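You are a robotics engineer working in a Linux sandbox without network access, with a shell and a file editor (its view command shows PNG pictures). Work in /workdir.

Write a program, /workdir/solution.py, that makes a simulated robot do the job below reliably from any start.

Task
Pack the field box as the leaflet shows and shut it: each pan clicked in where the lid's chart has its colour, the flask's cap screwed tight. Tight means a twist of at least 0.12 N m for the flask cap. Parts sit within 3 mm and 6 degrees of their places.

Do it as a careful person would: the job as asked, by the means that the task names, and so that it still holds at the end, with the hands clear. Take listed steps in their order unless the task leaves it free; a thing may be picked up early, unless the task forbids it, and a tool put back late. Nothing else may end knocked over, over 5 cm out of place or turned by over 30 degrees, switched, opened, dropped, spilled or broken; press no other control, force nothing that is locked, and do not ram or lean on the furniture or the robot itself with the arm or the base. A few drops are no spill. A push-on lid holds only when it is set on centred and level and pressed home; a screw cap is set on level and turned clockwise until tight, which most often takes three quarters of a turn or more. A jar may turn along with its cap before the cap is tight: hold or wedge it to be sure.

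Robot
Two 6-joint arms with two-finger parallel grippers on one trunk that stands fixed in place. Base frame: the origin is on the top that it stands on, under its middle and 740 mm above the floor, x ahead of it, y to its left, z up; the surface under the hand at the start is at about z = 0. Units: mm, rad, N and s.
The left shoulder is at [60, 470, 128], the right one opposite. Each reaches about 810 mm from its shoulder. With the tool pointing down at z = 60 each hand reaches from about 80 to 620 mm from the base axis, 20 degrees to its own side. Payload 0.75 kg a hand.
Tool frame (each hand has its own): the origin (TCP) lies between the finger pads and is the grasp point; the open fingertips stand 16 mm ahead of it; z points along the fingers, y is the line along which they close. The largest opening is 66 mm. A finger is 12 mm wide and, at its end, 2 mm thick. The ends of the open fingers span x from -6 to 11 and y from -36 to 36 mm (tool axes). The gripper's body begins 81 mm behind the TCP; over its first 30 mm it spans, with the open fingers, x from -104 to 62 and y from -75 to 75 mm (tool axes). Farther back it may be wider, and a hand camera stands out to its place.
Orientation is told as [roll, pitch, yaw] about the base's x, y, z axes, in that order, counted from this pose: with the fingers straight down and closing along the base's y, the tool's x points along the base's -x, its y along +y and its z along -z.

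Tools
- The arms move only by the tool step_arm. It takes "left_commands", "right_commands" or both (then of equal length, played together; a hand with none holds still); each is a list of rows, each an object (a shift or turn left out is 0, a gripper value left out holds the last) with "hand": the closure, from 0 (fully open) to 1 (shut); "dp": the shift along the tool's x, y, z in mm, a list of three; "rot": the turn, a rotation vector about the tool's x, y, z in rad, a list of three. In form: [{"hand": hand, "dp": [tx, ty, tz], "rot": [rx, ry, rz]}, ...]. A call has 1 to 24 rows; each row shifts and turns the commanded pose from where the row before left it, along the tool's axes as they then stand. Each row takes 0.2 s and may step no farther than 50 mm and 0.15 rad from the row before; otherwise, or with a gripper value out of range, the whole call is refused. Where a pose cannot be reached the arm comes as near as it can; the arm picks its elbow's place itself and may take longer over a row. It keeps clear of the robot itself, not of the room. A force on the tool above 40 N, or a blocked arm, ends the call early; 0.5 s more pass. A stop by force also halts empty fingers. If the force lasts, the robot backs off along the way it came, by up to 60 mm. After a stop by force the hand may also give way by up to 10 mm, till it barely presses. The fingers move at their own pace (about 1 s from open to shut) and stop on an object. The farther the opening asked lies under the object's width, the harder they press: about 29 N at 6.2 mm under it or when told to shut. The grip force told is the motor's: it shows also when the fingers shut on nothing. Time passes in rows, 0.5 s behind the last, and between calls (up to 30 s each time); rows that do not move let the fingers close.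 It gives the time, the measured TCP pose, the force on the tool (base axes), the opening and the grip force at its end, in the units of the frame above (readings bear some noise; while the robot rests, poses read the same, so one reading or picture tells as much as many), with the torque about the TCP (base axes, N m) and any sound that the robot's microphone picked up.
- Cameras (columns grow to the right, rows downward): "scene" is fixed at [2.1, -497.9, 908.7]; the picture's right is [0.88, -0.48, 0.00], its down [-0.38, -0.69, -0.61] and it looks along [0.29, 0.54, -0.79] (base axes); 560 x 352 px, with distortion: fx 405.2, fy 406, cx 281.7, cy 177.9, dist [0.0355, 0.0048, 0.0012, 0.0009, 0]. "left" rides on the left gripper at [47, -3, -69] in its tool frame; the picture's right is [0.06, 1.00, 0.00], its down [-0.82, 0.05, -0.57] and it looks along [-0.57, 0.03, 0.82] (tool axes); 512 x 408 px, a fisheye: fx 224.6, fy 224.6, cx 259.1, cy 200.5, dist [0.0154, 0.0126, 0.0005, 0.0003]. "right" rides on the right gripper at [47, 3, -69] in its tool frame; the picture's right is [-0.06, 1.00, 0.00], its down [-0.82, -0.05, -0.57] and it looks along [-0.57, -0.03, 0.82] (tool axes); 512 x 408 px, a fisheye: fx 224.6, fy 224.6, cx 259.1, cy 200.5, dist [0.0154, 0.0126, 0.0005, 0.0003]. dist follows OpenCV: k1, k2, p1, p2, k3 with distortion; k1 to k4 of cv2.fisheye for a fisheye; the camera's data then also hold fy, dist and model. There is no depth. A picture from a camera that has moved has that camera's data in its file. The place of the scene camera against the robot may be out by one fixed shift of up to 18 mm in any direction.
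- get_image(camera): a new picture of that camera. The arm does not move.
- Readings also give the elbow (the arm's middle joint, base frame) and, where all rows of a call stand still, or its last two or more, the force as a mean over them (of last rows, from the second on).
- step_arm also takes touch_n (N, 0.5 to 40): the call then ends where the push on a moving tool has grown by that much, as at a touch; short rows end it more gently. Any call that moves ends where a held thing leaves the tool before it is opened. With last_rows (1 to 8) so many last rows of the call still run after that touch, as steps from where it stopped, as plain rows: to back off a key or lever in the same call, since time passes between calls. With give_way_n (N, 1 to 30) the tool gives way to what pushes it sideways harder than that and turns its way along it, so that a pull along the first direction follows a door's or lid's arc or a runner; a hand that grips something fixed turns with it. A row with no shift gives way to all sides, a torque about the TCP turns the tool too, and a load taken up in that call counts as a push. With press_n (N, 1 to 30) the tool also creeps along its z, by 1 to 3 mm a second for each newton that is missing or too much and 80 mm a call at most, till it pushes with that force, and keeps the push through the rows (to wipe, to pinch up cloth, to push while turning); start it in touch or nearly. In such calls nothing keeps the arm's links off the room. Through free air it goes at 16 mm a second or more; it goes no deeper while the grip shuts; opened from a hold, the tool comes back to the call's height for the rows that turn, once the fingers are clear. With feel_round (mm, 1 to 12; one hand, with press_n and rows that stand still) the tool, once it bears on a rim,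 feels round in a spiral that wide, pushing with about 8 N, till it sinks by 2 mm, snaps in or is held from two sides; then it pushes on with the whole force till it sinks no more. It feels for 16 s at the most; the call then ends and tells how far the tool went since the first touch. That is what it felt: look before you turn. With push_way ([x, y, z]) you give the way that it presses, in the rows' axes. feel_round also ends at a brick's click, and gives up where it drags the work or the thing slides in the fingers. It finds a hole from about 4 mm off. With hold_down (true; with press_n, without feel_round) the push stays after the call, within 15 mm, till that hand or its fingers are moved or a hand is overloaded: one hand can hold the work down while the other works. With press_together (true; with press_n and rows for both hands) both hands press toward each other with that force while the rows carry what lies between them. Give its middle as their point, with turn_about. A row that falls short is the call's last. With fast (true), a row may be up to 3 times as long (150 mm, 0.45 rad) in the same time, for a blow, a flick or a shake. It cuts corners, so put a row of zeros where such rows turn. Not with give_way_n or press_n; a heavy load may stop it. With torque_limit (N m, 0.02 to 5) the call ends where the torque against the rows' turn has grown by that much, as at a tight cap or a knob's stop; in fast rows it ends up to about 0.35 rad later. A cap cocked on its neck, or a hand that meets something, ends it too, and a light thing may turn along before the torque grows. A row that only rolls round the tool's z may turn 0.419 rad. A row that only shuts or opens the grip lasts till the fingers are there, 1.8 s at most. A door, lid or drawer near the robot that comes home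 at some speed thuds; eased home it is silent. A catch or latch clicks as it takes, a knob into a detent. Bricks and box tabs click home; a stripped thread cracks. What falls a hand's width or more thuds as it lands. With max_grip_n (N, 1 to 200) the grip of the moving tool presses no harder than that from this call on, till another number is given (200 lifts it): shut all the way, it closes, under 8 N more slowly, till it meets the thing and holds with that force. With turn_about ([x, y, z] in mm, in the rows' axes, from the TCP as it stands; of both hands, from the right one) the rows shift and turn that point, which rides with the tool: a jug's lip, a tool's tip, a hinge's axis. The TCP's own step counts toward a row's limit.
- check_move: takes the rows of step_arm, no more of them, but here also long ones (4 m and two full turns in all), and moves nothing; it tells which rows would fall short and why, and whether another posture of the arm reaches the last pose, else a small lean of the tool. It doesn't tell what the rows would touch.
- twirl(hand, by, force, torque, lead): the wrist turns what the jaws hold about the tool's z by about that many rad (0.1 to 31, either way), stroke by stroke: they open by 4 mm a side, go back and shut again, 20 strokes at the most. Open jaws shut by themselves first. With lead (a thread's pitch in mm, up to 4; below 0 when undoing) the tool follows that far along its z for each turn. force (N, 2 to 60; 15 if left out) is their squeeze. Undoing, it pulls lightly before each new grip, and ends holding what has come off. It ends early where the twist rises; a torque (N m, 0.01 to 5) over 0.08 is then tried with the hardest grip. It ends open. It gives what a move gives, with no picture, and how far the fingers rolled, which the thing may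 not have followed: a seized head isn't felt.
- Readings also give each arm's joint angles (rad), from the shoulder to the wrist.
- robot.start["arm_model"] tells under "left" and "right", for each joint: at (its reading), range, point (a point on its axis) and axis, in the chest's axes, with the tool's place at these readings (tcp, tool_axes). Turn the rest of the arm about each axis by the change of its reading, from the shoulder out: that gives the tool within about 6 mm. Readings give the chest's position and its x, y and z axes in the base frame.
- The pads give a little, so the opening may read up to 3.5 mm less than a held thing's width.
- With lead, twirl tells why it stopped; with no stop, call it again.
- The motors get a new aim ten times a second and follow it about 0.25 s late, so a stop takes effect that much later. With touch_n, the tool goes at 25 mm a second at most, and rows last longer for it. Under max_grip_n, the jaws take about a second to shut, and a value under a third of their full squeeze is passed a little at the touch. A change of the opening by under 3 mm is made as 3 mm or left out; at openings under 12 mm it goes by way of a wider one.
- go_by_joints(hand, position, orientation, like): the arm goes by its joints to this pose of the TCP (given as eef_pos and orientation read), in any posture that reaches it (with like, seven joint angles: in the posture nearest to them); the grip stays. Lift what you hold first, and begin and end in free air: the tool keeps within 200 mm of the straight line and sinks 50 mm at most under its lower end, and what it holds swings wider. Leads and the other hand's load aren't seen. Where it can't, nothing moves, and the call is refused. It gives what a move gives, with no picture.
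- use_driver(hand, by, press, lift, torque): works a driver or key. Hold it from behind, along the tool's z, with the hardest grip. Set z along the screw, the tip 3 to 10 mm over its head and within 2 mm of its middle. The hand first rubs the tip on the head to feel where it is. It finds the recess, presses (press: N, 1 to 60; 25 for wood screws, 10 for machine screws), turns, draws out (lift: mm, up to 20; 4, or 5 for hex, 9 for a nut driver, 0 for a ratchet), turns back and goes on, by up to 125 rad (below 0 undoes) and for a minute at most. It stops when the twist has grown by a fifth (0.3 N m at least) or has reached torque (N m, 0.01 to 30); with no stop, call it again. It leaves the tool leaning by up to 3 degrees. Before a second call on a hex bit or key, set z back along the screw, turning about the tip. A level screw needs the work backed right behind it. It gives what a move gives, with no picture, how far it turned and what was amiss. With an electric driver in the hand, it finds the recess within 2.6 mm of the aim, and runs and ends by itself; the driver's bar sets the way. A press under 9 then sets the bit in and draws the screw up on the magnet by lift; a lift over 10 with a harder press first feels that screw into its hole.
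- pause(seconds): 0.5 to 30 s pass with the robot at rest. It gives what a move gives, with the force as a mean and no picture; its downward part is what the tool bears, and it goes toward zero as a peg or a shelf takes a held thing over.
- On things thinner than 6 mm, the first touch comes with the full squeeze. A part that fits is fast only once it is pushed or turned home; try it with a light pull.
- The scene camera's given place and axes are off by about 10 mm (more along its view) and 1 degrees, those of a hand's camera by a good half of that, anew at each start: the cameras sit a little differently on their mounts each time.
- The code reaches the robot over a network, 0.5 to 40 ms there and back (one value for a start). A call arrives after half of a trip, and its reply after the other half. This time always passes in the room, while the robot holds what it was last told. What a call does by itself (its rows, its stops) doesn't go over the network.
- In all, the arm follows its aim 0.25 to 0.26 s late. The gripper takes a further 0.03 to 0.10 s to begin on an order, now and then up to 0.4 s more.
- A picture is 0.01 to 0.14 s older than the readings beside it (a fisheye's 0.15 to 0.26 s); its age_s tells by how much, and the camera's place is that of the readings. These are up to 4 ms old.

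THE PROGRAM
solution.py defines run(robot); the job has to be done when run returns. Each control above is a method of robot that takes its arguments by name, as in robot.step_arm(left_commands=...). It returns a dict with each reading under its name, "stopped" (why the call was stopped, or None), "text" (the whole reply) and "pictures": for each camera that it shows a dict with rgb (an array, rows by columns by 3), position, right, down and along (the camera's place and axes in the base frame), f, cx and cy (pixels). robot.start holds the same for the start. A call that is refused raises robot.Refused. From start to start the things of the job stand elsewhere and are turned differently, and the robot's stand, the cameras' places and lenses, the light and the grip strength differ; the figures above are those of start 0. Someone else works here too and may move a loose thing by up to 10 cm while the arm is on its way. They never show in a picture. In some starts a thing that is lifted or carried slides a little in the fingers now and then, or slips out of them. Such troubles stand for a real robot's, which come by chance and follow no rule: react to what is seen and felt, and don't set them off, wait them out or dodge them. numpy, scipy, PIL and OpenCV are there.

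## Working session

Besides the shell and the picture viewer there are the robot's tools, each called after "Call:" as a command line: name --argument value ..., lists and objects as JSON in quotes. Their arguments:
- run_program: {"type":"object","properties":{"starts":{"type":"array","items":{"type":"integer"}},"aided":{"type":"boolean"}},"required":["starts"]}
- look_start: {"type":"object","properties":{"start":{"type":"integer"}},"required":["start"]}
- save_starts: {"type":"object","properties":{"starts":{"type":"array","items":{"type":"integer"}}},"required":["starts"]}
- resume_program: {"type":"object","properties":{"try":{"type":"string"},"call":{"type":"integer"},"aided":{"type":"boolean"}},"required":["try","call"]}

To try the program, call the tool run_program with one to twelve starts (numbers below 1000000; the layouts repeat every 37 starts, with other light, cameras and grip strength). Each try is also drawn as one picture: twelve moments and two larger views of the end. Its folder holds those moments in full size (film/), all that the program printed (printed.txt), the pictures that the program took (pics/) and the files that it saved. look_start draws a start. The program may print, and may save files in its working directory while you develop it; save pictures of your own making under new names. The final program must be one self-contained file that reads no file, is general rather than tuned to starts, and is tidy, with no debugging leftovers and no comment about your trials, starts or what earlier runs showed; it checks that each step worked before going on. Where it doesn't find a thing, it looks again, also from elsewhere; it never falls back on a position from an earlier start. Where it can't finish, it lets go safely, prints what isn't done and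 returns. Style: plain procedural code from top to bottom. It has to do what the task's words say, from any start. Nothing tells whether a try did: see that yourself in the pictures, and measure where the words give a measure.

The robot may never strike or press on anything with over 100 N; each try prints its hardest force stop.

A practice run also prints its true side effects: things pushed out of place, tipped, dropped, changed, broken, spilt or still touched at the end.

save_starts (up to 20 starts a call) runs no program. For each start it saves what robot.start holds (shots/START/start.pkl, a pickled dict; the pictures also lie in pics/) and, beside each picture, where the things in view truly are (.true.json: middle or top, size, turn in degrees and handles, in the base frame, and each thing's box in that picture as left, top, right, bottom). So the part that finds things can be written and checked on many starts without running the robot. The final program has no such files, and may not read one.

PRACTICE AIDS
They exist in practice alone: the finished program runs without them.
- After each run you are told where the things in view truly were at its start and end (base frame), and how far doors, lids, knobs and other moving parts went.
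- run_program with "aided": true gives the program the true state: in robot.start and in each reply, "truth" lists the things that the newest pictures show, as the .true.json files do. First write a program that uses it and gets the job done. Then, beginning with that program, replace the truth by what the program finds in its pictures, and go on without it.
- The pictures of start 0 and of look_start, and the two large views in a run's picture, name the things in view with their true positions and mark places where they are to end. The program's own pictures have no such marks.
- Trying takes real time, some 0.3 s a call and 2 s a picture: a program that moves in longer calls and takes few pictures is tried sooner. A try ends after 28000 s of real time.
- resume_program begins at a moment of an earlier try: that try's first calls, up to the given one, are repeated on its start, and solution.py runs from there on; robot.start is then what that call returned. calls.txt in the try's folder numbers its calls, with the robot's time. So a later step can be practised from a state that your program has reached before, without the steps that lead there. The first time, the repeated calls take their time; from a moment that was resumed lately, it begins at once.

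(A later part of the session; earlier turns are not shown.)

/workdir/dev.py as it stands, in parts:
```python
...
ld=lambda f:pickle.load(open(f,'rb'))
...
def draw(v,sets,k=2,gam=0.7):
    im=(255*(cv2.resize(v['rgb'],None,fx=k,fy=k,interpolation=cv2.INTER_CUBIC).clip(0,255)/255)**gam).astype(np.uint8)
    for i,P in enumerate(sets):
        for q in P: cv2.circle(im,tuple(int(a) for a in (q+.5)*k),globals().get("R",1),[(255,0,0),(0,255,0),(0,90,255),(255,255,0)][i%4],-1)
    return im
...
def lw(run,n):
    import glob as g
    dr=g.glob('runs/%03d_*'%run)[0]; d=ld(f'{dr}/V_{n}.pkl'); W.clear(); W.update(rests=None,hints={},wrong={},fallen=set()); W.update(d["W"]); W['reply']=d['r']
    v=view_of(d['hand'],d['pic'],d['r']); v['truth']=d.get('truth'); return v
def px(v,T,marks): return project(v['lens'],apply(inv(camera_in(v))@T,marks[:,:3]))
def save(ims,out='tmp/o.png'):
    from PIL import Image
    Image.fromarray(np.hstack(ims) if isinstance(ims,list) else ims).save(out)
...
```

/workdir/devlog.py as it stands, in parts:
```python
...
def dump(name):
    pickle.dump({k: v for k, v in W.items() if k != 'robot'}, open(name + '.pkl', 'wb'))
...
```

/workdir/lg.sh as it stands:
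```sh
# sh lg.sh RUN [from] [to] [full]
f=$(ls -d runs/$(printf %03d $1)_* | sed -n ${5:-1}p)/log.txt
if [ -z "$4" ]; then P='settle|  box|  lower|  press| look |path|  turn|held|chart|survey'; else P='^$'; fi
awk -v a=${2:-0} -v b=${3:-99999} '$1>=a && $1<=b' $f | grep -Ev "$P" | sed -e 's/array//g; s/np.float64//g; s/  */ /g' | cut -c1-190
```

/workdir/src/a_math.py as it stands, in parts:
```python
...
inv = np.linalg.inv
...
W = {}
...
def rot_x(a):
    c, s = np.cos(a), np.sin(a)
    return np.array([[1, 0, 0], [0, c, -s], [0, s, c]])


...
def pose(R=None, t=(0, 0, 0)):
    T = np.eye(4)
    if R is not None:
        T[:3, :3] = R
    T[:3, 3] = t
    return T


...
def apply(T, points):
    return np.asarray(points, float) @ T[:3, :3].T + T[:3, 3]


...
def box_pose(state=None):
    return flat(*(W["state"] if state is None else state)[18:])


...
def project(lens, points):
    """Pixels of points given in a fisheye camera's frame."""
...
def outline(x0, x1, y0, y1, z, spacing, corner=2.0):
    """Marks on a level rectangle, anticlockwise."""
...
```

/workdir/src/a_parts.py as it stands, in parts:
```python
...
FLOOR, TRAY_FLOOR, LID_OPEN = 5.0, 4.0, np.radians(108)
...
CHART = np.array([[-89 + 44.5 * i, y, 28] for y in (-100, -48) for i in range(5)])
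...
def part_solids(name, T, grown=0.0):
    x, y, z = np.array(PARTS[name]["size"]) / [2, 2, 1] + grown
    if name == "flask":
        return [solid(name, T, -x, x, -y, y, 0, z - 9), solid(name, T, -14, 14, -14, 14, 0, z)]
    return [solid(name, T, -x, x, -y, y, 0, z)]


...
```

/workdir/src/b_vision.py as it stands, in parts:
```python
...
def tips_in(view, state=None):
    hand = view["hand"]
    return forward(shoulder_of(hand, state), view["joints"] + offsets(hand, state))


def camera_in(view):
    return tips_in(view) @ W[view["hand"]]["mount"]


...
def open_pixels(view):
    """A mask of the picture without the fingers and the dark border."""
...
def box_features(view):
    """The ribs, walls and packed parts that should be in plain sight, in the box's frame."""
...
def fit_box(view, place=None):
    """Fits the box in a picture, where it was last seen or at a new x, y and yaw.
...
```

```bash
cd /workdir && sh lg.sh 35 | awk '/===== sponge/,0' | head -220 | cut -c1-170
```

```text
 944.8 ===== sponge
 944.8 plan sponge 3.08 3.08 ('right', 15) [-0. -3.29 11.57 2.03 2.03 -0.36] None
 953.0 seen sponge 0.99 (([-1.95, -0.22, -3.75]), (0.0)) ([363.0, -285.0, 15.0], -95.0, 0, [4.0, 26.0], ([-156.26, 362.92, 15. ]))
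 957.5 closed 29.30 4.90
 968.2 hover [ 0.41 1.91 9.73 -0.35 0.12 -1.43] [-0.5 -3.21 7.54] ([209.0, 141.0, 27.0], -16.0, 1, [15.0, 38.0], ([102.75, -8.7 , 27. ]))
 972.6 hover [-1.53 6.09 2.93 5.16 0.45 -0.55] [ 0.01 -9.33 4.78] ([210.0, 143.0, 17.0], -14.0, 0, [6.0, 28.0], ([102.31, -10.89, 17. ]))
 973.8 hover [-1.98 6.52 6.24 5.37 0.71 -0.17] [ 0.04 -9.84 4.59] ([210.0, 143.0, 20.0], -14.0, 0, [9.0, 31.0], ([102.31, -10.89, 20. ]))
 978.9 hover [-0.98 -1.03 6.43 -0.03 0.05 -0.05] [ 0.02 -9.9 4.39] ([211.0, 150.0, 21.0], -15.0, 5, [8.0, 33.0], ([103.15, -17.91, 21. ]))
 980.0 hover [-1.52 -4.56 8.48 3.6 0.55 -0.79] [-0.02 -6.77 5.93] ([212.0, 150.0, 24.0], -15.0, 5, [12.0, 36.0], ([102.19, -18.17, 24. ]))
 993.7 hover [ 1.64 1.66 3.88 -0.33 0.2 0.47] [ 0.06 -8.56 5.05] ([208.0, 147.0, 18.0], -14.0, 9, [5.0, 32.0], ([105.27, -14.24, 18. ]))
 996.6 hover [ 2.38 0.09 13.49 2.05 0.15 1.68] [ 0.05 -7.92 5.68] ([208.0, 149.0, 28.0], -14.0, 10, [15.0, 42.0], ([105.79, -16.17, 28. ]))
1009.2 hover [-0.01 1.34 3.84 0.6 0.45 -0.29] [-0.11 -9.36 4.85] ([210.0, 148.0, 18.0], -15.0, 10, [5.0, 32.0], ([103.6 , -15.72, 18. ]))
1012.2 hover [-0.48 1.59 11.34 0.63 0.69 -1.12] [ 0.18 -11.16 4.51] ([210.0, 149.0, 26.0], -15.0, 10, [12.0, 39.0], ([103.86, -16.69, 26. ]))
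1017.9 hover [ 0.7 -2.71 5.23 -0.11 -0. 0.09] [ 0.13 -10.8 3.94] ([210.0, 152.0, 19.0], -14.0, 12, [6.0, 33.0], ([104.63, -19.59, 19. ]))
1020.8 hover [ 1.14 -5.81 12.22 1.98 0.57 0.14] [ 0.24 -10.04 4.64] ([211.0, 154.0, 27.0], -14.0, 12, [14.0, 41.0], ([104.19, -21.78, 27. ]))
1026.8 TROUBLE sponge the box was lost from sight
1031.2 TROUBLE sponge no free way for the right arm
1037.6 TROUBLE sponge no free way for the right arm
1043.3 TROUBLE sponge no free way for the right arm
1049.9 TROUBLE sponge no free way for the right arm
1056.4 TROUBLE sponge no free way for the right arm
1062.4 TROUBLE sponge no free way for the right arm
1068.9 TROUBLE sponge no free way for the right arm
1075.5 TROUBLE sponge no free way for the right arm
1082.2 TROUBLE sponge no free way for the right arm
1088.0 ===== tube
1088.0 plan tube 1.35 1.35 ('left', 1) [-6.5 0. 5.5 3.14 -0. 0. ] None
1105.9 seen tube 0.83 (([ 3.21, -0.64, -1.21]), (0.0)) ([428.0, 269.0, 12.0], -86.0, 5, [3.0, 21.0], ([ -75.66, -189.02, 12. ]))
1112.5 closed 16.90 10.90
1127.7 hover [-0.46 -1.52 10.23 -0.04 0.14 -0.54] [-5.94 0.5 5.3 ] ([244.0, 96.0, 24.0], 165.0, 4, [15.0, 33.0], ([57.3 , 25.71, 24. ]))
1132.2 hover [-1.48 -1.59 1.37 -0.18 0.75 0.85] [-5.98 0.94 5.22] ([245.0, 97.0, 15.0], 166.0, 5, [5.0, 24.0], ([56.59, 24.48, 15. ]))
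1136.2 after tube 0.86 [-1.55 -1.83 -0.67 0.31 0.41 0.41] ([244.0, 97.0, 13.0], 165.0, 6, [4.0, 22.0], ([57.56, 24.74, 13. ]))
1136.2 plan tube 1.12 1.12 ('left', 7) [ 8.5 0. 5.5 3.14 -0. 0. ] None
1138.8 seen tube 0.56 (([17.06, 48.67, 0.64]), (0.0)) ([244.0, 97.0, 13.0], 165.0, 6, [4.0, 22.0], ([57.56, 24.74, 13. ]))
1138.8 seen tube 0.60 (([161.35, -18.79, -0.8 ]), (5.8304368360576415)) ([244.0, 97.0, 13.0], 165.0, 6, [4.0, 22.0], ([57.56, 24.74, 13. ]))
1138.8 TROUBLE tube the tube is not where it was
1336.4 search tube 0.73 [293.03 89.65 4.98 0. 0. 83.9 ] ([244.0, 97.0, 13.0], 165.0, 6, [4.0, 22.0], ([57.56, 24.74, 13. ]))
1336.4 plan tube 15.48 inf ('left', 34) [ 0.45 0.16 8.59 -0.03 2.94 -0.39] [ 90. 120. 0.]
1351.1 seen tube 0.90 (([-46.29, 8.22, -0.93]), (6.957624480729412)) ([244.0, 97.0, 13.0], 165.0, 6, [4.0, 22.0], ([57.56, 24.74, 13. ]))
1351.1 plan tube 3.86 3.86 ('left', 13) [-6.29 0. 5.67 3.09 -0. 0.55] None
1357.7 seen tube 0.83 (([-1.7 , 0.32, 0.47]), (0.0)) ([244.0, 97.0, 13.0], 165.0, 6, [4.0, 22.0], ([57.56, 24.74, 13. ]))
1361.3 closed 27.90 11.80
1363.0 TROUBLE tube the fingers did not close on the tube as they should
1549.0 search tube 0.75 [418.85 80.78 4.92 -0. -0. -99.96] ([245.0, 96.0, 13.0], 165.0, 6, [4.0, 22.0], ([57.56, 24.74, 13. ]))
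1549.0 plan tube 8.07 8.07 ('left', 53) [ 8.55 0. 9.8 -3.13 0. 0.27] None
1561.8 seen tube 0.55 (([ -0.27, -71.81, 17.15]), (15.291510729803516)) ([245.0, 96.0, 13.0], 165.0, 6, [4.0, 22.0], ([57.56, 24.74, 13. ]))
1561.8 seen tube 0.75 (([-122.41, -0.51, 0.09]), (0.0)) ([245.0, 96.0, 13.0], 165.0, 6, [4.0, 22.0], ([57.56, 24.74, 13. ]))
1561.8 plan tube 18.43 inf ('left', 85) [ 8.71 0. 11.07 -3.09 0. 0.55] [ 90. 120. 0.]
1578.9 seen tube 0.72 (([-49.48, 18.47, 0.04]), (0.0)) ([245.0, 96.0, 13.0], 165.0, 6, [4.0, 22.0], ([57.56, 24.74, 13. ]))
1578.9 plan tube 2.61 2.61 ('left', 9) [ 8.55 0. 5.59 3.13 -0. 0.27] None
1587.6 seen tube 0.48 (([17.9 , 46.94, 1.43]), (0.0)) ([245.0, 96.0, 13.0], 165.0, 6, [4.0, 22.0], ([57.56, 24.74, 13. ]))
1587.6 seen tube 0.60 (([156.62, -56.84, -0.58]), (0.0)) ([245.0, 96.0, 13.0], 165.0, 6, [4.0, 22.0], ([57.56, 24.74, 13. ]))
1587.6 TROUBLE tube the tube is not where it was
1609.4 search tube 0.76 [417.43 80.04 4.99 -0. -0. -98.84] ([245.0, 96.0, 13.0], 165.0, 6, [4.0, 22.0], ([57.56, 24.74, 13. ]))
1609.4 plan tube 6.83 6.83 ('left', 39) [ 8.5 0. 8.5 3.14 -0. 0. ] None
1621.3 seen tube 0.50 (([-10.21, 53.96, -0.25]), (20.947058919825505)) ([245.0, 96.0, 13.0], 165.0, 6, [4.0, 22.0], ([57.56, 24.74, 13. ]))
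1621.3 seen tube 0.59 (([-123.49, 2.25, -0.63]), (0.0)) ([245.0, 96.0, 13.0], 165.0, 6, [4.0, 22.0], ([57.56, 24.74, 13. ]))
1621.3 TROUBLE tube the tube is not where it was
1632.7 search tube 0.76 [317.27 124.48 4.88 0. 0. 163.49] ([245.0, 96.0, 13.0], 165.0, 6, [4.0, 22.0], ([57.56, 24.74, 13. ]))
1632.7 plan tube 12.13 12.13 ('left', 103) [-6.45 0.16 10.42 -2.87 0.03 -0.25] None
1641.4 seen tube 0.82 (([-22.36, -32.66, 22.54]), (4.963664814574707)) ([245.0, 96.0, 13.0], 165.0, 6, [4.0, 22.0], ([57.56, 24.74, 13. ]))
1641.4 plan tube 2.26 2.26 ('left', 11) [ 8.55 0. 6.8 -3.13 0. 0.27] None
1646.4 seen tube 0.56 (([ 6.93, 6.72, -22.45]), (0.0)) ([245.0, 96.0, 13.0], 165.0, 6, [4.0, 22.0], ([57.56, 24.74, 13. ]))
1646.4 seen tube 0.56 (([ 6.93, 6.72, -22.45]), (0.0)) ([245.0, 96.0, 13.0], 165.0, 6, [4.0, 22.0], ([57.56, 24.74, 13. ]))
1646.4 TROUBLE tube the tube is not where it was
1649.0 ===== brush
1649.0 plan brush 3.49 3.49 ('left', 28) [-46.71 0. 4.07 0. 2.79 0. ] None
1655.0 seen brush 0.73 (([ 4.57, -0.24, -0.39]), (0.0)) ([208.0, -182.0, 18.0], -100.0, 5, [12.0, 23.0], ([ 21.35, 302.84, 18. ]))
1661.2 closed 9.50 30.20
1671.0 step [] left hand out of reach, approached as far as the arm can: row 1 (row 1: joint 5 at its end (1 is at the shoulder); short by 16.0 mm and 0.105 rad)
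1671.0 TROUBLE brush the left arm did not get where it should: left hand out of reach, approached as far as the arm can: row 1 (row 1: joint 5 at its end (1 is at the sho
1691.2 plan brush 2.02 2.02 ('left', 16) [-46.55 0. 2.8 0. 2.97 0. ] None
1694.2 seen brush 0.84 (([-1.9 , 0.86, -0.14]), (0.0)) ([90.0, 60.0, 6.0], -90.0, 20, [-1.0, 13.0], ([197.96, 99.63, 6. ]))
1700.2 closed 9.50 30.50
1722.6 hover [ 0.21 -0.45 8.37 -0.5 -1.1 0.25] [-48.71 -0.06 3.18] ([366.0, 144.0, 25.0], 165.0, 36, [17.0, 34.0], ([-46.9 , -52.94, 25. ]))
1727.0 hover [ 0.41 0.48 1.21 0.24 -0.45 -0.05] [-49.07 -0.11 3.45] ([366.0, 143.0, 18.0], 165.0, 37, [11.0, 26.0], ([-47.15, -51.98, 18. ]))
1731.5 after brush 0.96 [ 0.77 -0.06 -1.72 -0.02 0.16 -0.07] ([366.0, 143.0, 15.0], 165.0, 39, [8.0, 23.0], ([-47.15, -51.98, 15. ]))
1731.5 ===== eraser
1731.5 plan eraser 0.05 0.05 ('left', 1) [-0. -3.5 7. 2.22 2.22 0. ] None
1737.0 seen eraser 0.96 (([ 1.01, 2.44, -2.89]), (0.0)) ([427.0, 325.0, 12.0], 1.0, 0, [4.0, 20.0], ([ -58.97, -243.56, 12. ]))
1742.7 closed 38.30 14.90
1751.5 hover [-0.46 1.46 9.53 0.97 0.38 -0.2 ] [-0.35 -3.38 6.21] ([239.0, 181.0, 24.0], -15.0, 1, [15.0, 32.0], ([ 85.35, -55.81, 24. ]))
1761.4 hover [-0.78 0.01 -1.09 -0.58 0.24 0.19] [-0.2 -2.58 7.14] ([239.0, 180.0, 14.0], -15.0, 1, [5.0, 22.0], ([ 85.09, -54.84, 14. ]))
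1770.1 after eraser 0.96 [-0.4 0.34 -0.42 -1. 0.62 -0.16] ([239.0, 180.0, 13.0], -15.0, 0, [5.0, 21.0], ([ 85.09, -54.84, 13. ]))
1770.1 ===== insert
1770.1 plan insert 8.97 8.97 ('left', 55) [18.97 0. 6.75 -3.03 0. 0.81] None
1786.4 seen insert 0.83 (([3.91, 1.76, 0.83]), (0.0)) ([282.0, -195.0, 10.0], -100.0, 0, [4.0, 15.0], ([-53.5 , 296.25, 10. ]))
1794.5 closed 51.50 30.20
1892.2 TROUBLE insert the box was not where it was expected
1907.2 plan insert 0.84 0.84 ('left', 0) [3.5 0. 3. 0. 3.14 0. ] None
1916.7 seen insert 0.95 (([-0.45, -1.13, 0.78]), (0.0)) ([92.0, 149.0, 6.0], -135.0, 0, [0.0, 11.0], ([219.06, 13.15, 6. ]))
1922.8 closed 51.10 29.70
1935.1 hover [ 0.18 -0.64 17.78 0.2 -0.14 -0.13] [ 3.6 -0.08 2.19] ([352.0, 77.0, 41.0], 165.0, 1, [35.0, 48.0], ([-50.71, 15.4 , 41. ]))
1938.5 hover [ 0.22 -0.43 12.94 0.93 -0.34 -0.07] [ 3.51 -0.13 2.22] ([352.0, 77.0, 37.0], 165.0, 1, [31.0, 42.0], ([-50.71, 15.4 , 37. ]))
1939.7 hover [ 0.08 -0.67 16.77 1.06 -0.3 -0.02] [ 3.52 -0.12 2.22] ([352.0, 77.0, 41.0], 165.0, 1, [34.0, 47.0], ([-50.71, 15.4 , 41. ]))
1945.0 hover [ 1.08 -0.62 12.98 -0.18 -0.45 0.06] [ 3.55 -0.08 2.15] ([353.0, 77.0, 37.0], 165.0, 0, [31.0, 42.0], ([-51.68, 15.14, 37. ]))
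1946.1 hover [ 1.3 -2.59 17.52 -0.27 -0.58 -0.04] [ 3.63 -0.02 2.06] ([353.0, 75.0, 41.0], 165.0, 1, [35.0, 47.0], ([-52.2 , 17.07, 41. ]))
1950.6 hover [ 2.35 -0.2 13.03 -0.79 -0.58 0.07] [ 3.47 -0.06 2.02] ([354.0, 77.0, 37.0], 165.0, 0, [31.0, 42.0], ([-52.65, 14.88, 37. ]))
1951.7 hover [ 3.42 -0.15 15.31 -1.05 -0.53 0.22] [ 3.47 -0.05 2.01] ([354.0, 76.0, 39.0], 165.0, 0, [33.0, 45.0], ([-52.9 , 15.85, 39. ]))
1959.0 hover [ 0.87 -1.17 13.02 -0.16 -0.61 -0.13] [ 3.5 -0.09 1.99] ([352.0, 76.0, 37.0], 165.0, 1, [31.0, 42.0], ([-50.97, 16.36, 37. ]))
1960.2 hover [ 0.63 -0.82 16.18 -0.28 -0.68 -0.05] [ 3.48 -0.11 2.02] ([353.0, 76.0, 41.0], 165.0, 1, [36.0, 47.0], ([-51.94, 16.11, 41. ]))
1966.4 hover [ 1.93 -1.88 13. 0.24 -0.58 0.15] [ 3.44 -0.12 1.99] ([353.0, 75.0, 37.0], 165.0, 1, [31.0, 42.0], ([-52.2 , 17.07, 37. ]))
1967.8 hover [ 2.77 -2.84 16.62 0.21 -0.52 0.11] [ 3.43 -0.12 1.96] ([353.0, 75.0, 40.0], 165.0, 1, [34.0, 46.0], ([-52.2 , 17.07, 40. ]))
1973.1 hover [-0.12 -0.59 13.05 -0.22 -0.41 -0.24] [ 3.52 -0.11 1.94] ([352.0, 77.0, 37.0], 165.0, 0, [31.0, 42.0], ([-50.71, 15.4 , 37. ]))
1974.3 hover [ 0.47 -1.12 17.28 -0.26 -0.63 -0.16] [ 3.5 -0.11 1.95] ([352.0, 76.0, 41.0], 165.0, 0, [36.0, 47.0], ([-50.97, 16.36, 41. ]))
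1979.5 hover [ 1.57 -0.94 12.99 0.23 -0.6 -0.05] [ 3.51 -0.12 1.93] ([353.0, 76.0, 37.0], 165.0, 0, [31.0, 42.0], ([-51.94, 16.11, 37. ]))
1980.7 TROUBLE insert the insert does not go into its place
1997.3 plan insert 1.34 1.34 ('left', 6) [25.5 0. 3. 0. 3.14 0. ] None
2001.0 seen insert 0.84 (([6.48, 6.53, 1.2 ]), (0.0)) ([92.0, 149.0, 6.0], -135.0, 0, [0.0, 11.0], ([219.06, 13.15, 6. ]))
2006.3 closed 50.90 29.80
2018.1 hover [-0. -0.01 16.84 0.17 0.1 -0.2 ] [33.01 -0.15 4.2 ] ([350.0, 78.0, 41.0], 165.0, 1, [34.0, 47.0], ([-48.52, 14.95, 41. ]))
2021.5 hover [-0.73 -0.98 11.56 -0.07 0.58 -0.47] [33.05 -0.11 4.13] ([349.0, 77.0, 36.0], 164.0, 0, [30.0, 41.0], ([-47.82, 16.18, 36. ]))
2022.9 hover [-0.15 -2.54 18.56 -0.09 0.92 -0.97] [33.09 -0.07 4.15] ([349.0, 76.0, 43.0], 164.0, 0, [37.0, 49.0], ([-48.07, 17.14, 43. ]))
2029.2 hover [ 0.78 -0.59 12.65 1.01 0.29 0.21] [33.07 -0.09 3.93] ([351.0, 77.0, 37.0], 165.0, 0, [31.0, 42.0], ([-49.75, 15.66, 37. ]))
2030.4 hover [ 1.94 -2.62 18.72 0.81 0.09 0.29] [33.1 -0.07 3.93] ([352.0, 75.0, 44.0], 165.0, 1, [38.0, 50.0], ([-51.23, 17.33, 44. ]))
2035.7 hover [ 1.34 -0.7 12.68 -0.14 0.5 -0.31] [33.07 -0.05 4.01] ([351.0, 77.0, 37.0], 165.0, 2, [30.0, 43.0], ([-49.75, 15.66, 37. ]))
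2036.9 hover [ 3.63 -1.53 19.6 -0.86 0.59 -0.62] [33.13 -0.01 3.92] ([353.0, 76.0, 43.0], 164.0, 2, [37.0, 50.0], ([-51.94, 16.11, 43. ]))
2046.5 hover [ 1.71 -1.29 1.23 -0.45 -0.24 -0.08] [33.07 -0.09 4.03] ([349.0, 77.0, 25.0], 165.0, 1, [18.0, 32.0], ([-46.85, 16.43, 25. ]))
2050.5 after insert 0.93 [-0.05 -0.88 0.55 0.1 -0.03 0.03] ([349.0, 77.0, 24.0], 165.0, 0, [18.0, 29.0], ([-46.85, 16.43, 24. ]))
2050.5 ===== lid
2053.7 after flask 0.78 [-0.85 -0.33 0.44 -0.9 -0. -0.15] ([196.0, 91.0, 19.0], -105.0, 0, [5.0, 32.0], ([104.56, 42.51, 19. ]))
2053.7 after brush 0.93 [-2. -0.06 -0.28 -0.12 -0.21 0.02] ([366.0, 143.0, 15.0], 165.0, 39, [8.0, 23.0], ([-46.19, -51.72, 15. ]))
2053.7 after eraser 0.97 [-0.52 0.86 1.19 -0.13 0.05 0.44] ([239.0, 180.0, 13.0], -15.0, 0, [5.0, 21.0], ([ 86.06, -54.59, 13. ]))
2053.7 after insert 0.91 [ 0.69 -1.26 -0.34 -0.85 0.14 0.07] ([349.0, 77.0, 24.0], 165.0, 0, [18.0, 29.0], ([-46.85, 16.43, 24. ]))
```

```bash
cd /workdir && sh lg.sh 35 1786 1945 full | grep -E "look|box|held|TROUBLE|hover" | cut -c1-150 | head -70
```

```text
1786.4 look 227 left [ 254.17 -176. 52.63]
1801.5 look 228 left [320.33 29.17 206.15]
1801.5 box 44 47 [-0.56 -0.59 -0.21 0.35 -0.27 0.05] None
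1804.8 look 229 left [333.53 88.17 82.83]
1804.8 held 0.94 [-2.37 0.09 0.59 -0.72 0.13 -0.3 ]
1804.8 box 5 21 [-0.05 0.4 -0.62 -0.7 0.19 0.03] ((375.91713859150025), (88.96589940526869), (2.926327936721211))
1812.5 look 230 left [309.86 107.03 208.62]
1812.5 box 23 234 [ 0.11 0.21 0. -0.05 0.31 0.51] ((163.41713859150025), (-49.78410059473131), (0.9162978572970231))
1812.5 box 23 27 [ 0. -0.04 0.06 -0.1 0.03 0.07] [309.81 110.2 2.9 ]
1819.4 look 231 left [247.24 28.25 209.64]
1819.4 box 12 176 [-0.01 0.32 0.17 -0.74 0.03 -0.6 ] ((-40.0), (-76.25), (0.0))
1819.4 box 80 85 [-0.02 -0.03 -0.28 -0.07 -0.18 -0.06] [309.41 108.77 2.9 ]
1825.7 look 232 left [330.99 90.46 244.04]
1825.7 box 47 51 [-0.24 0.67 -0.62 -0.42 -0.01 0.3 ] None
1828.2 look 233 left [331.23 88.68 78.16]
1828.2 held 0.95 [ 0.4 -0.01 0.1 -0.26 -0.1 -0.08]
1828.2 box 7 82 [-0.08 0.36 -0.58 0.26 0.02 0.28] ((386.402647410368), (153.3606173475459), (2.930474119719342))
1834.5 look 234 left [311.9 108.82 206.76]
1834.5 box 15 214 [-0.34 -0.16 -0.38 0.58 -0.17 -0.63] ((151.402647410368), (4.610617347545912), (4.232423436086249))
1834.5 box 20 24 [ 0. -0.07 0.06 -0.08 0.01 0.11] [309.41 109.75 2.9 ]
1840.9 look 235 left [247.81 29.71 211.67]
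1840.9 box 11 219 [-0.22 -0.11 -0.03 -0.09 -0.09 0.5 ] ((380.0), (150.0), (6.021385919380437))
1840.9 box 73 77 [ 0.03 -0. -0.17 -0.07 -0.08 0.01] [309.92 109.6 2.89]
1848.6 look 236 left [331.13 91.12 243.44]
1848.6 box 46 50 [-0.3 0.73 -0.59 -0.27 0.01 0.68] None
1851.1 look 237 left [330.84 89.2 77.39]
1851.1 held 0.95 [ 0.06 -0.01 -0.02 0.12 -0.07 -0.01]
1858.5 look 238 left [311.02 108.3 206.83]
1858.5 box 10 289 [ 0.13 0.66 0.08 -0.18 0.07 -0.56] ((108.68876714059894), (-126.61361125957886), (4.406956361285682))
1858.5 box 20 24 [ 0. -0.06 0.06 -0.06 0.02 0.1 ] [310.15 109.97 2.9 ]
1866.3 look 239 left [246.87 29.52 211.27]
1866.3 box 11 137 [-0.44 -0.18 -0.22 0.39 0.06 0.08] ((-31.25), (-40.0), (0.04363323129985824))
1866.3 box 74 77 [ 0.04 -0.01 -0.32 -0.14 -0.18 -0. ] [309.99 109.78 2.89]
1874.0 look 240 left [332.56 87.7 245.18]
1874.0 box 44 47 [-0.36 0.92 -0.58 -0.59 -0.09 0.28] None
1876.4 look 241 left [331.79 89.11 75.98]
1876.4 held 0.94 [ 0.05 -0.01 -0.05 -0.05 -0.03 0.03]
1884.3 look 242 left [311.84 108.98 209.58]
1884.3 box 14 213 [-0.17 0.62 0.03 -0.17 -0.03 0.13] ((150.18759204461503), (3.411117415303039), (4.232423436086249))
1884.3 box 20 23 [ 0. -0.03 0.08 -0.11 0.01 0.05] [310.19 110.51 2.91]
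1892.2 look 243 left [246.51 29.82 212.27]
1892.2 box 12 141 [-0.25 -0.22 0.02 -0.08 0.02 -0.27] ((-32.5), (-43.75), (0.0))
1892.2 box 74 78 [-0.04 -0.03 -0.05 -0.12 0.11 -0.04] [309.84 108.06 2.9 ]
1892.2 TROUBLE insert the box was not where it was expected
1899.8 look 244 left [138.71 165.21 59.61]
1899.8 held 0.91 [-0.14 -0.01 -0.2 0.13 0.07 0.03]
1916.7 look 245 left [123.51 151.04 53.3 ]
1930.0 look 246 left [230.63 95.58 126.4 ]
1931.9 look 247 left [356.53 82.44 76.44]
1931.9 held 0.90 [-0.17 0.07 0.65 -0.15 -0.18 0.07]
1931.9 box 26 28 [ 0.95 0.87 -0.55 -0.13 -0.09 -1.01] None
1935.1 look 248 left [355.97 79.83 38.22]
1935.1 held 0.94 [ 0.09 0.01 -0.18 -0.02 -0.35 -0.11]
1935.1 box 28 31 [-0. 0.23 0.35 -0.26 -0.09 -0.37] None
1935.1 hover [ 0.18 -0.64 17.78 0.2 -0.14 -0.13] [ 3.6 -0.08 2.19] ([352.0, 77.0, 41.0], 165.0, 1, [35.0, 48.0], ([-50.71, 15.4 , 41. ]))
1938.5 look 249 left [356.28 79.4 33.33]
1938.5 held 0.94 [ 0.11 0.07 -0.06 0.68 -0.56 0.05]
1938.5 box 39 42 [0.35 0.48 0.21 0.09 0.02 0.06] None
1938.5 hover [ 0.22 -0.43 12.94 0.93 -0.34 -0.07] [ 3.51 -0.13 2.22] ([352.0, 77.0, 37.0], 165.0, 1, [31.0, 42.0], ([-50.71, 15.4 , 37. ]))
1939.7 look 250 left [356.17 79.41 37.12]
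1939.7 held 0.92 [-0.01 -0. 0. 0.05 -0.03 0.02]
1939.7 box 29 31 [ 0.22 0.13 0.17 -0.22 -0.18 -0.03] None
1939.7 hover [ 0.08 -0.67 16.77 1.06 -0.3 -0.02] [ 3.52 -0.12 2.22] ([352.0, 77.0, 41.0], 165.0, 1, [34.0, 47.0], ([-50.71, 15.4 , 41. ]))
1945.0 look 251 left [357.15 79.13 33.34]
1945.0 held 0.92 [-0.01 -0.04 0.04 0.06 -0.34 0. ]
1945.0 box 40 43 [ 0.14 0.23 0.25 0.16 -0.18 0.1 ] None
1945.0 hover [ 1.08 -0.62 12.98 -0.18 -0.45 0.06] [ 3.55 -0.08 2.15] ([353.0, 77.0, 37.0], 165.0, 0, [31.0, 42.0], ([-51.68, 15.14, 37. ]))
```

```bash
cd /workdir && cat > tmp/a.py <<'E'
exec(open('dev.py').read())
ims=[]
for n in (229,247,248,264):
    v=lw(35,n)
    g=box_features(v)
    ims.append(draw(v,[px(v,box_pose(),x[0]) for x in g],k=2))
save(np.vstack([np.hstack(ims[:2]),np.hstack(ims[2:])]))
E
python3 tmp/a.py
```

```text
(no output)
```

View /workdir/tmp/o.png

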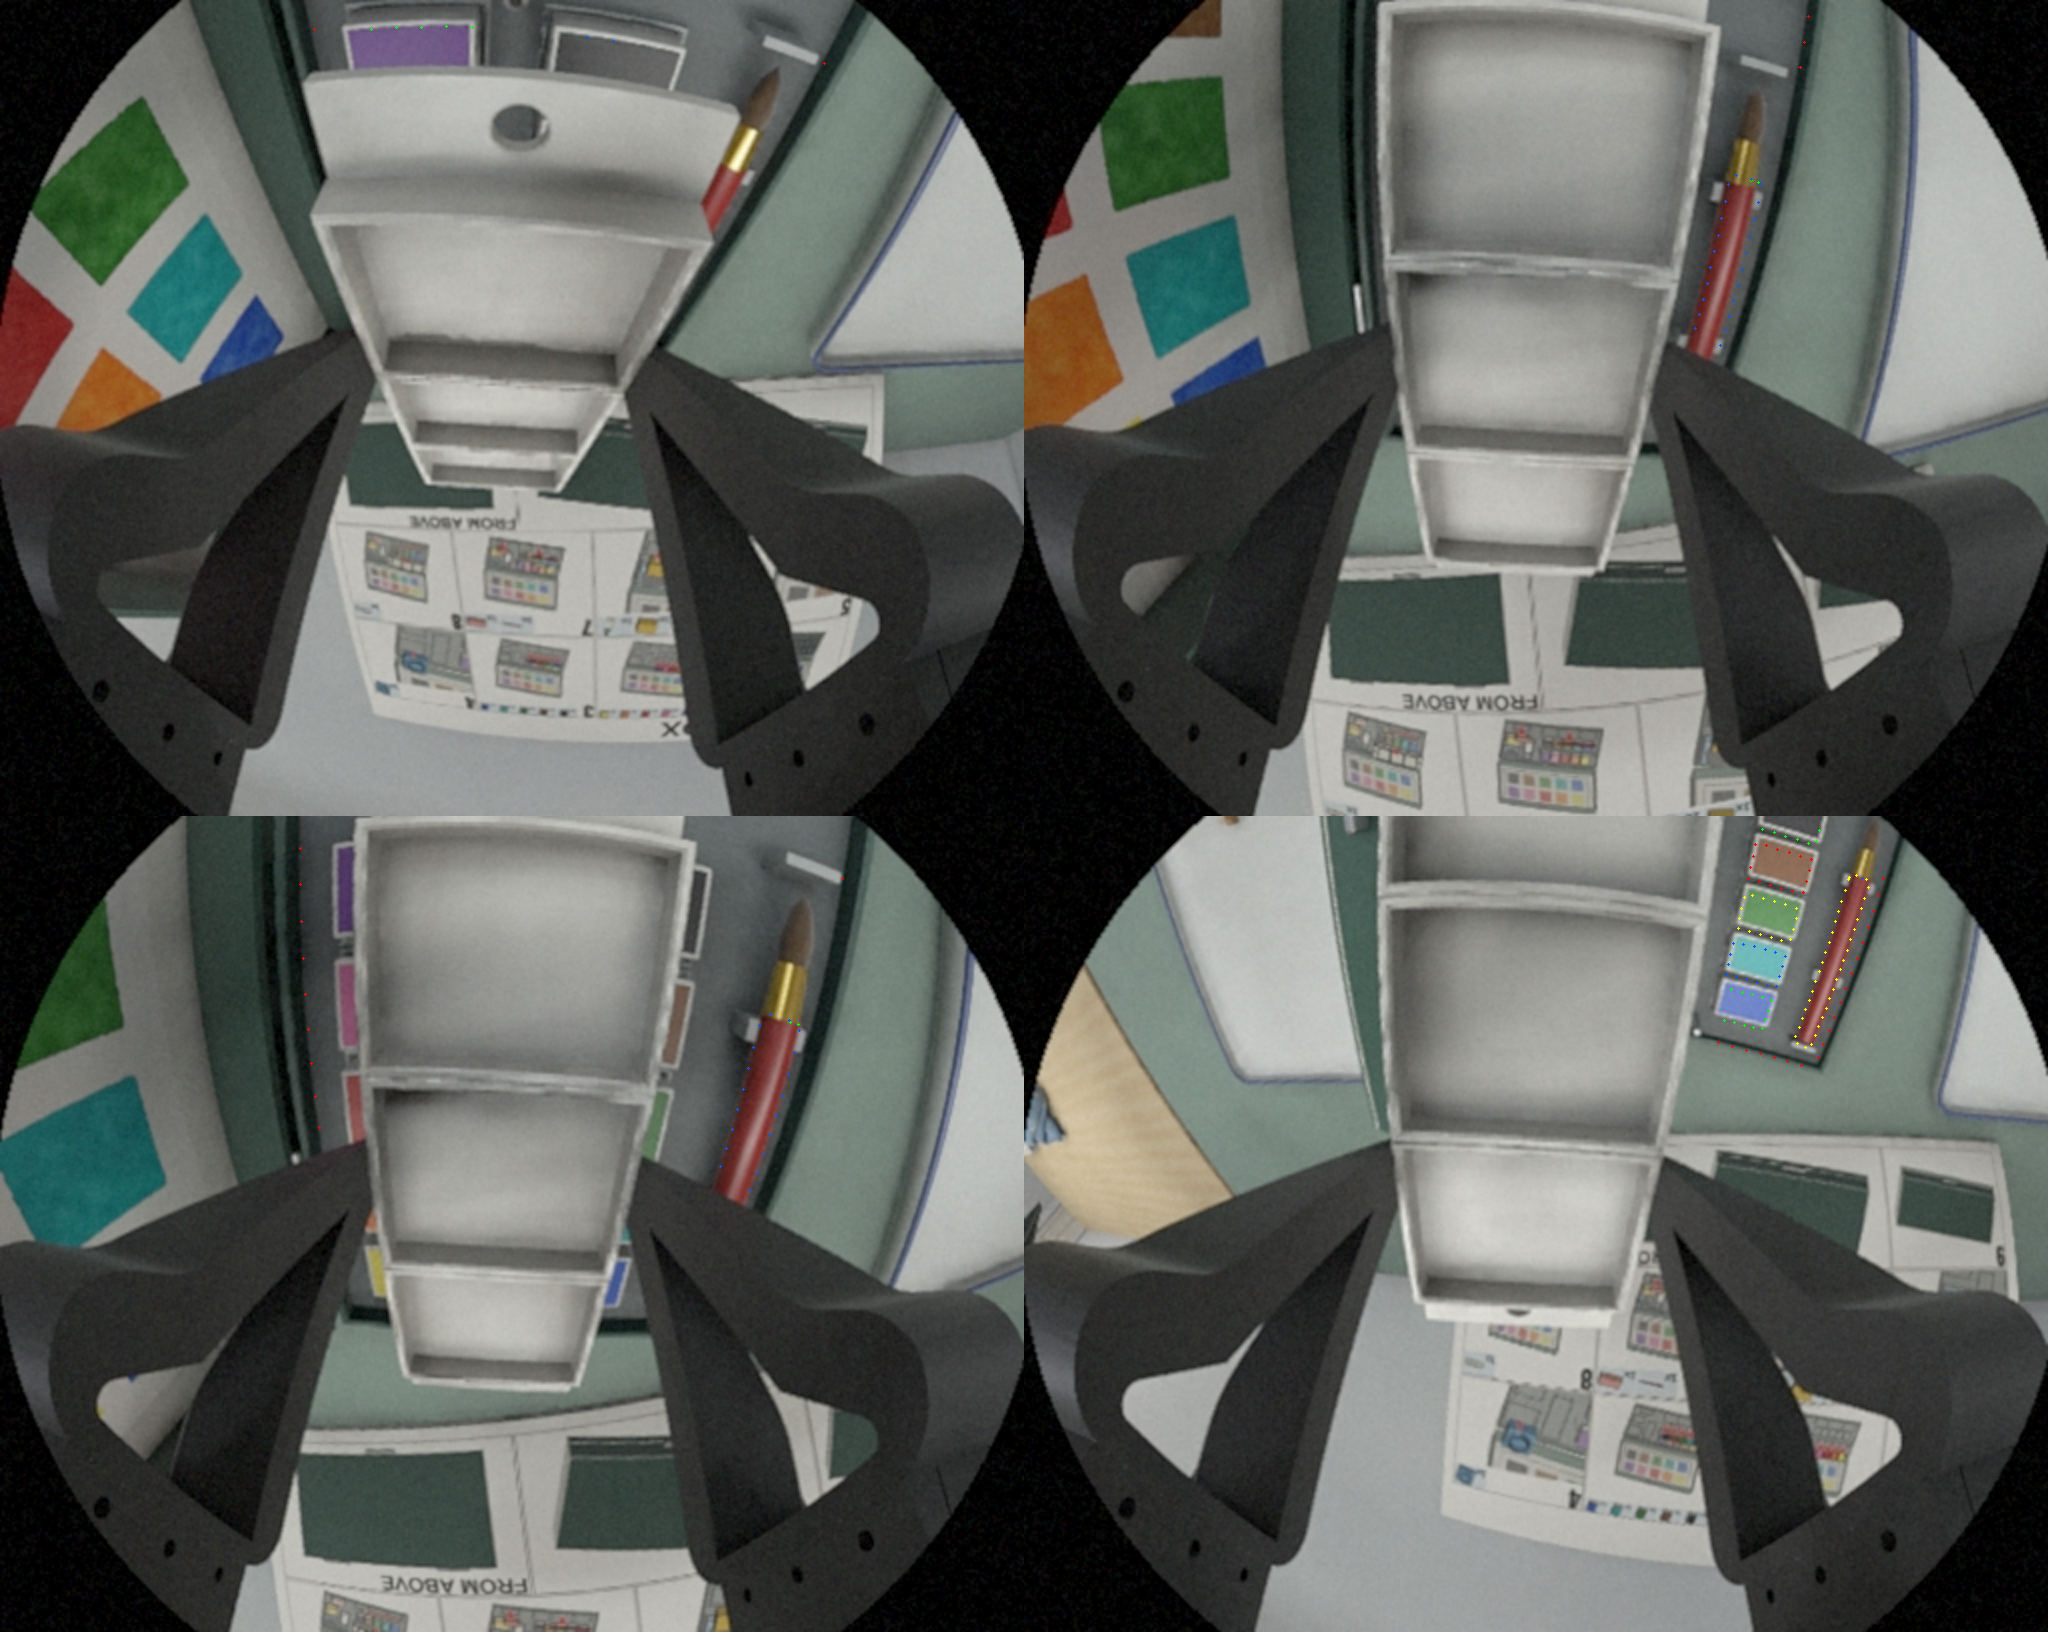

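```bash
cd /workdir && cat > tmp/chart.py <<'E'
exec(open('dev.py').read())
note=lambda *a:None
from scipy.optimize import least_squares
data=[]
for run in (32,33,34,35):
    dr=glob.glob('runs/%03d_*'%run)[0]
    N=len(glob.glob(dr+'/V_*.pkl'))
    for n in range(5,N,3):
        v=lw(run,n)
        if W['lid'] is None or W['lid']<1: continue
        W.setdefault('rests',None)
        try: s,tp,st,sp=fit_box(v)
        except Exception as e: print(run,n,e); continue
        tot=sum(len(g[0]) for g in box_features(v))
        if s<0.85 or tot<90: continue
        box=tips_in(v)@inv(tp)
        cam=inv(box)@camera_in(v)
        held=W[v['hand']]['held']
        solids=[(a,inv(box)@b,c) for a,b,c in part_solids(held[0],tips_in(v)@held[1],3)] if held else []
        open_pixels(v)
        data.append((run,n,v,cam,solids))
pickle.dump(data,open('tmp/chart.pkl','wb'))
print(len(data))
E
python3 tmp/chart.py
cat > tmp/a.py <<'E'
exec(open('dev.py').read())
data=ld('tmp/chart.pkl')
ims=[]
for run,n,v,cam,solids in data[::len(data)//4][:4]:
    L=pose(rot_x(-LID_OPEN),(0,74.5,13))
    m=np.vstack([outline(x-18,x+18,y-20,y+20,z,6) for x,y,z in CHART])
    ims.append(draw(v,[project(v['lens'],apply(inv(cam)@L,m[:,:3]))],k=2))
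save(np.vstack([np.hstack(ims[:2]),np.hstack(ims[2:])]))
E
python3 tmp/a.py
```

```text
126
```

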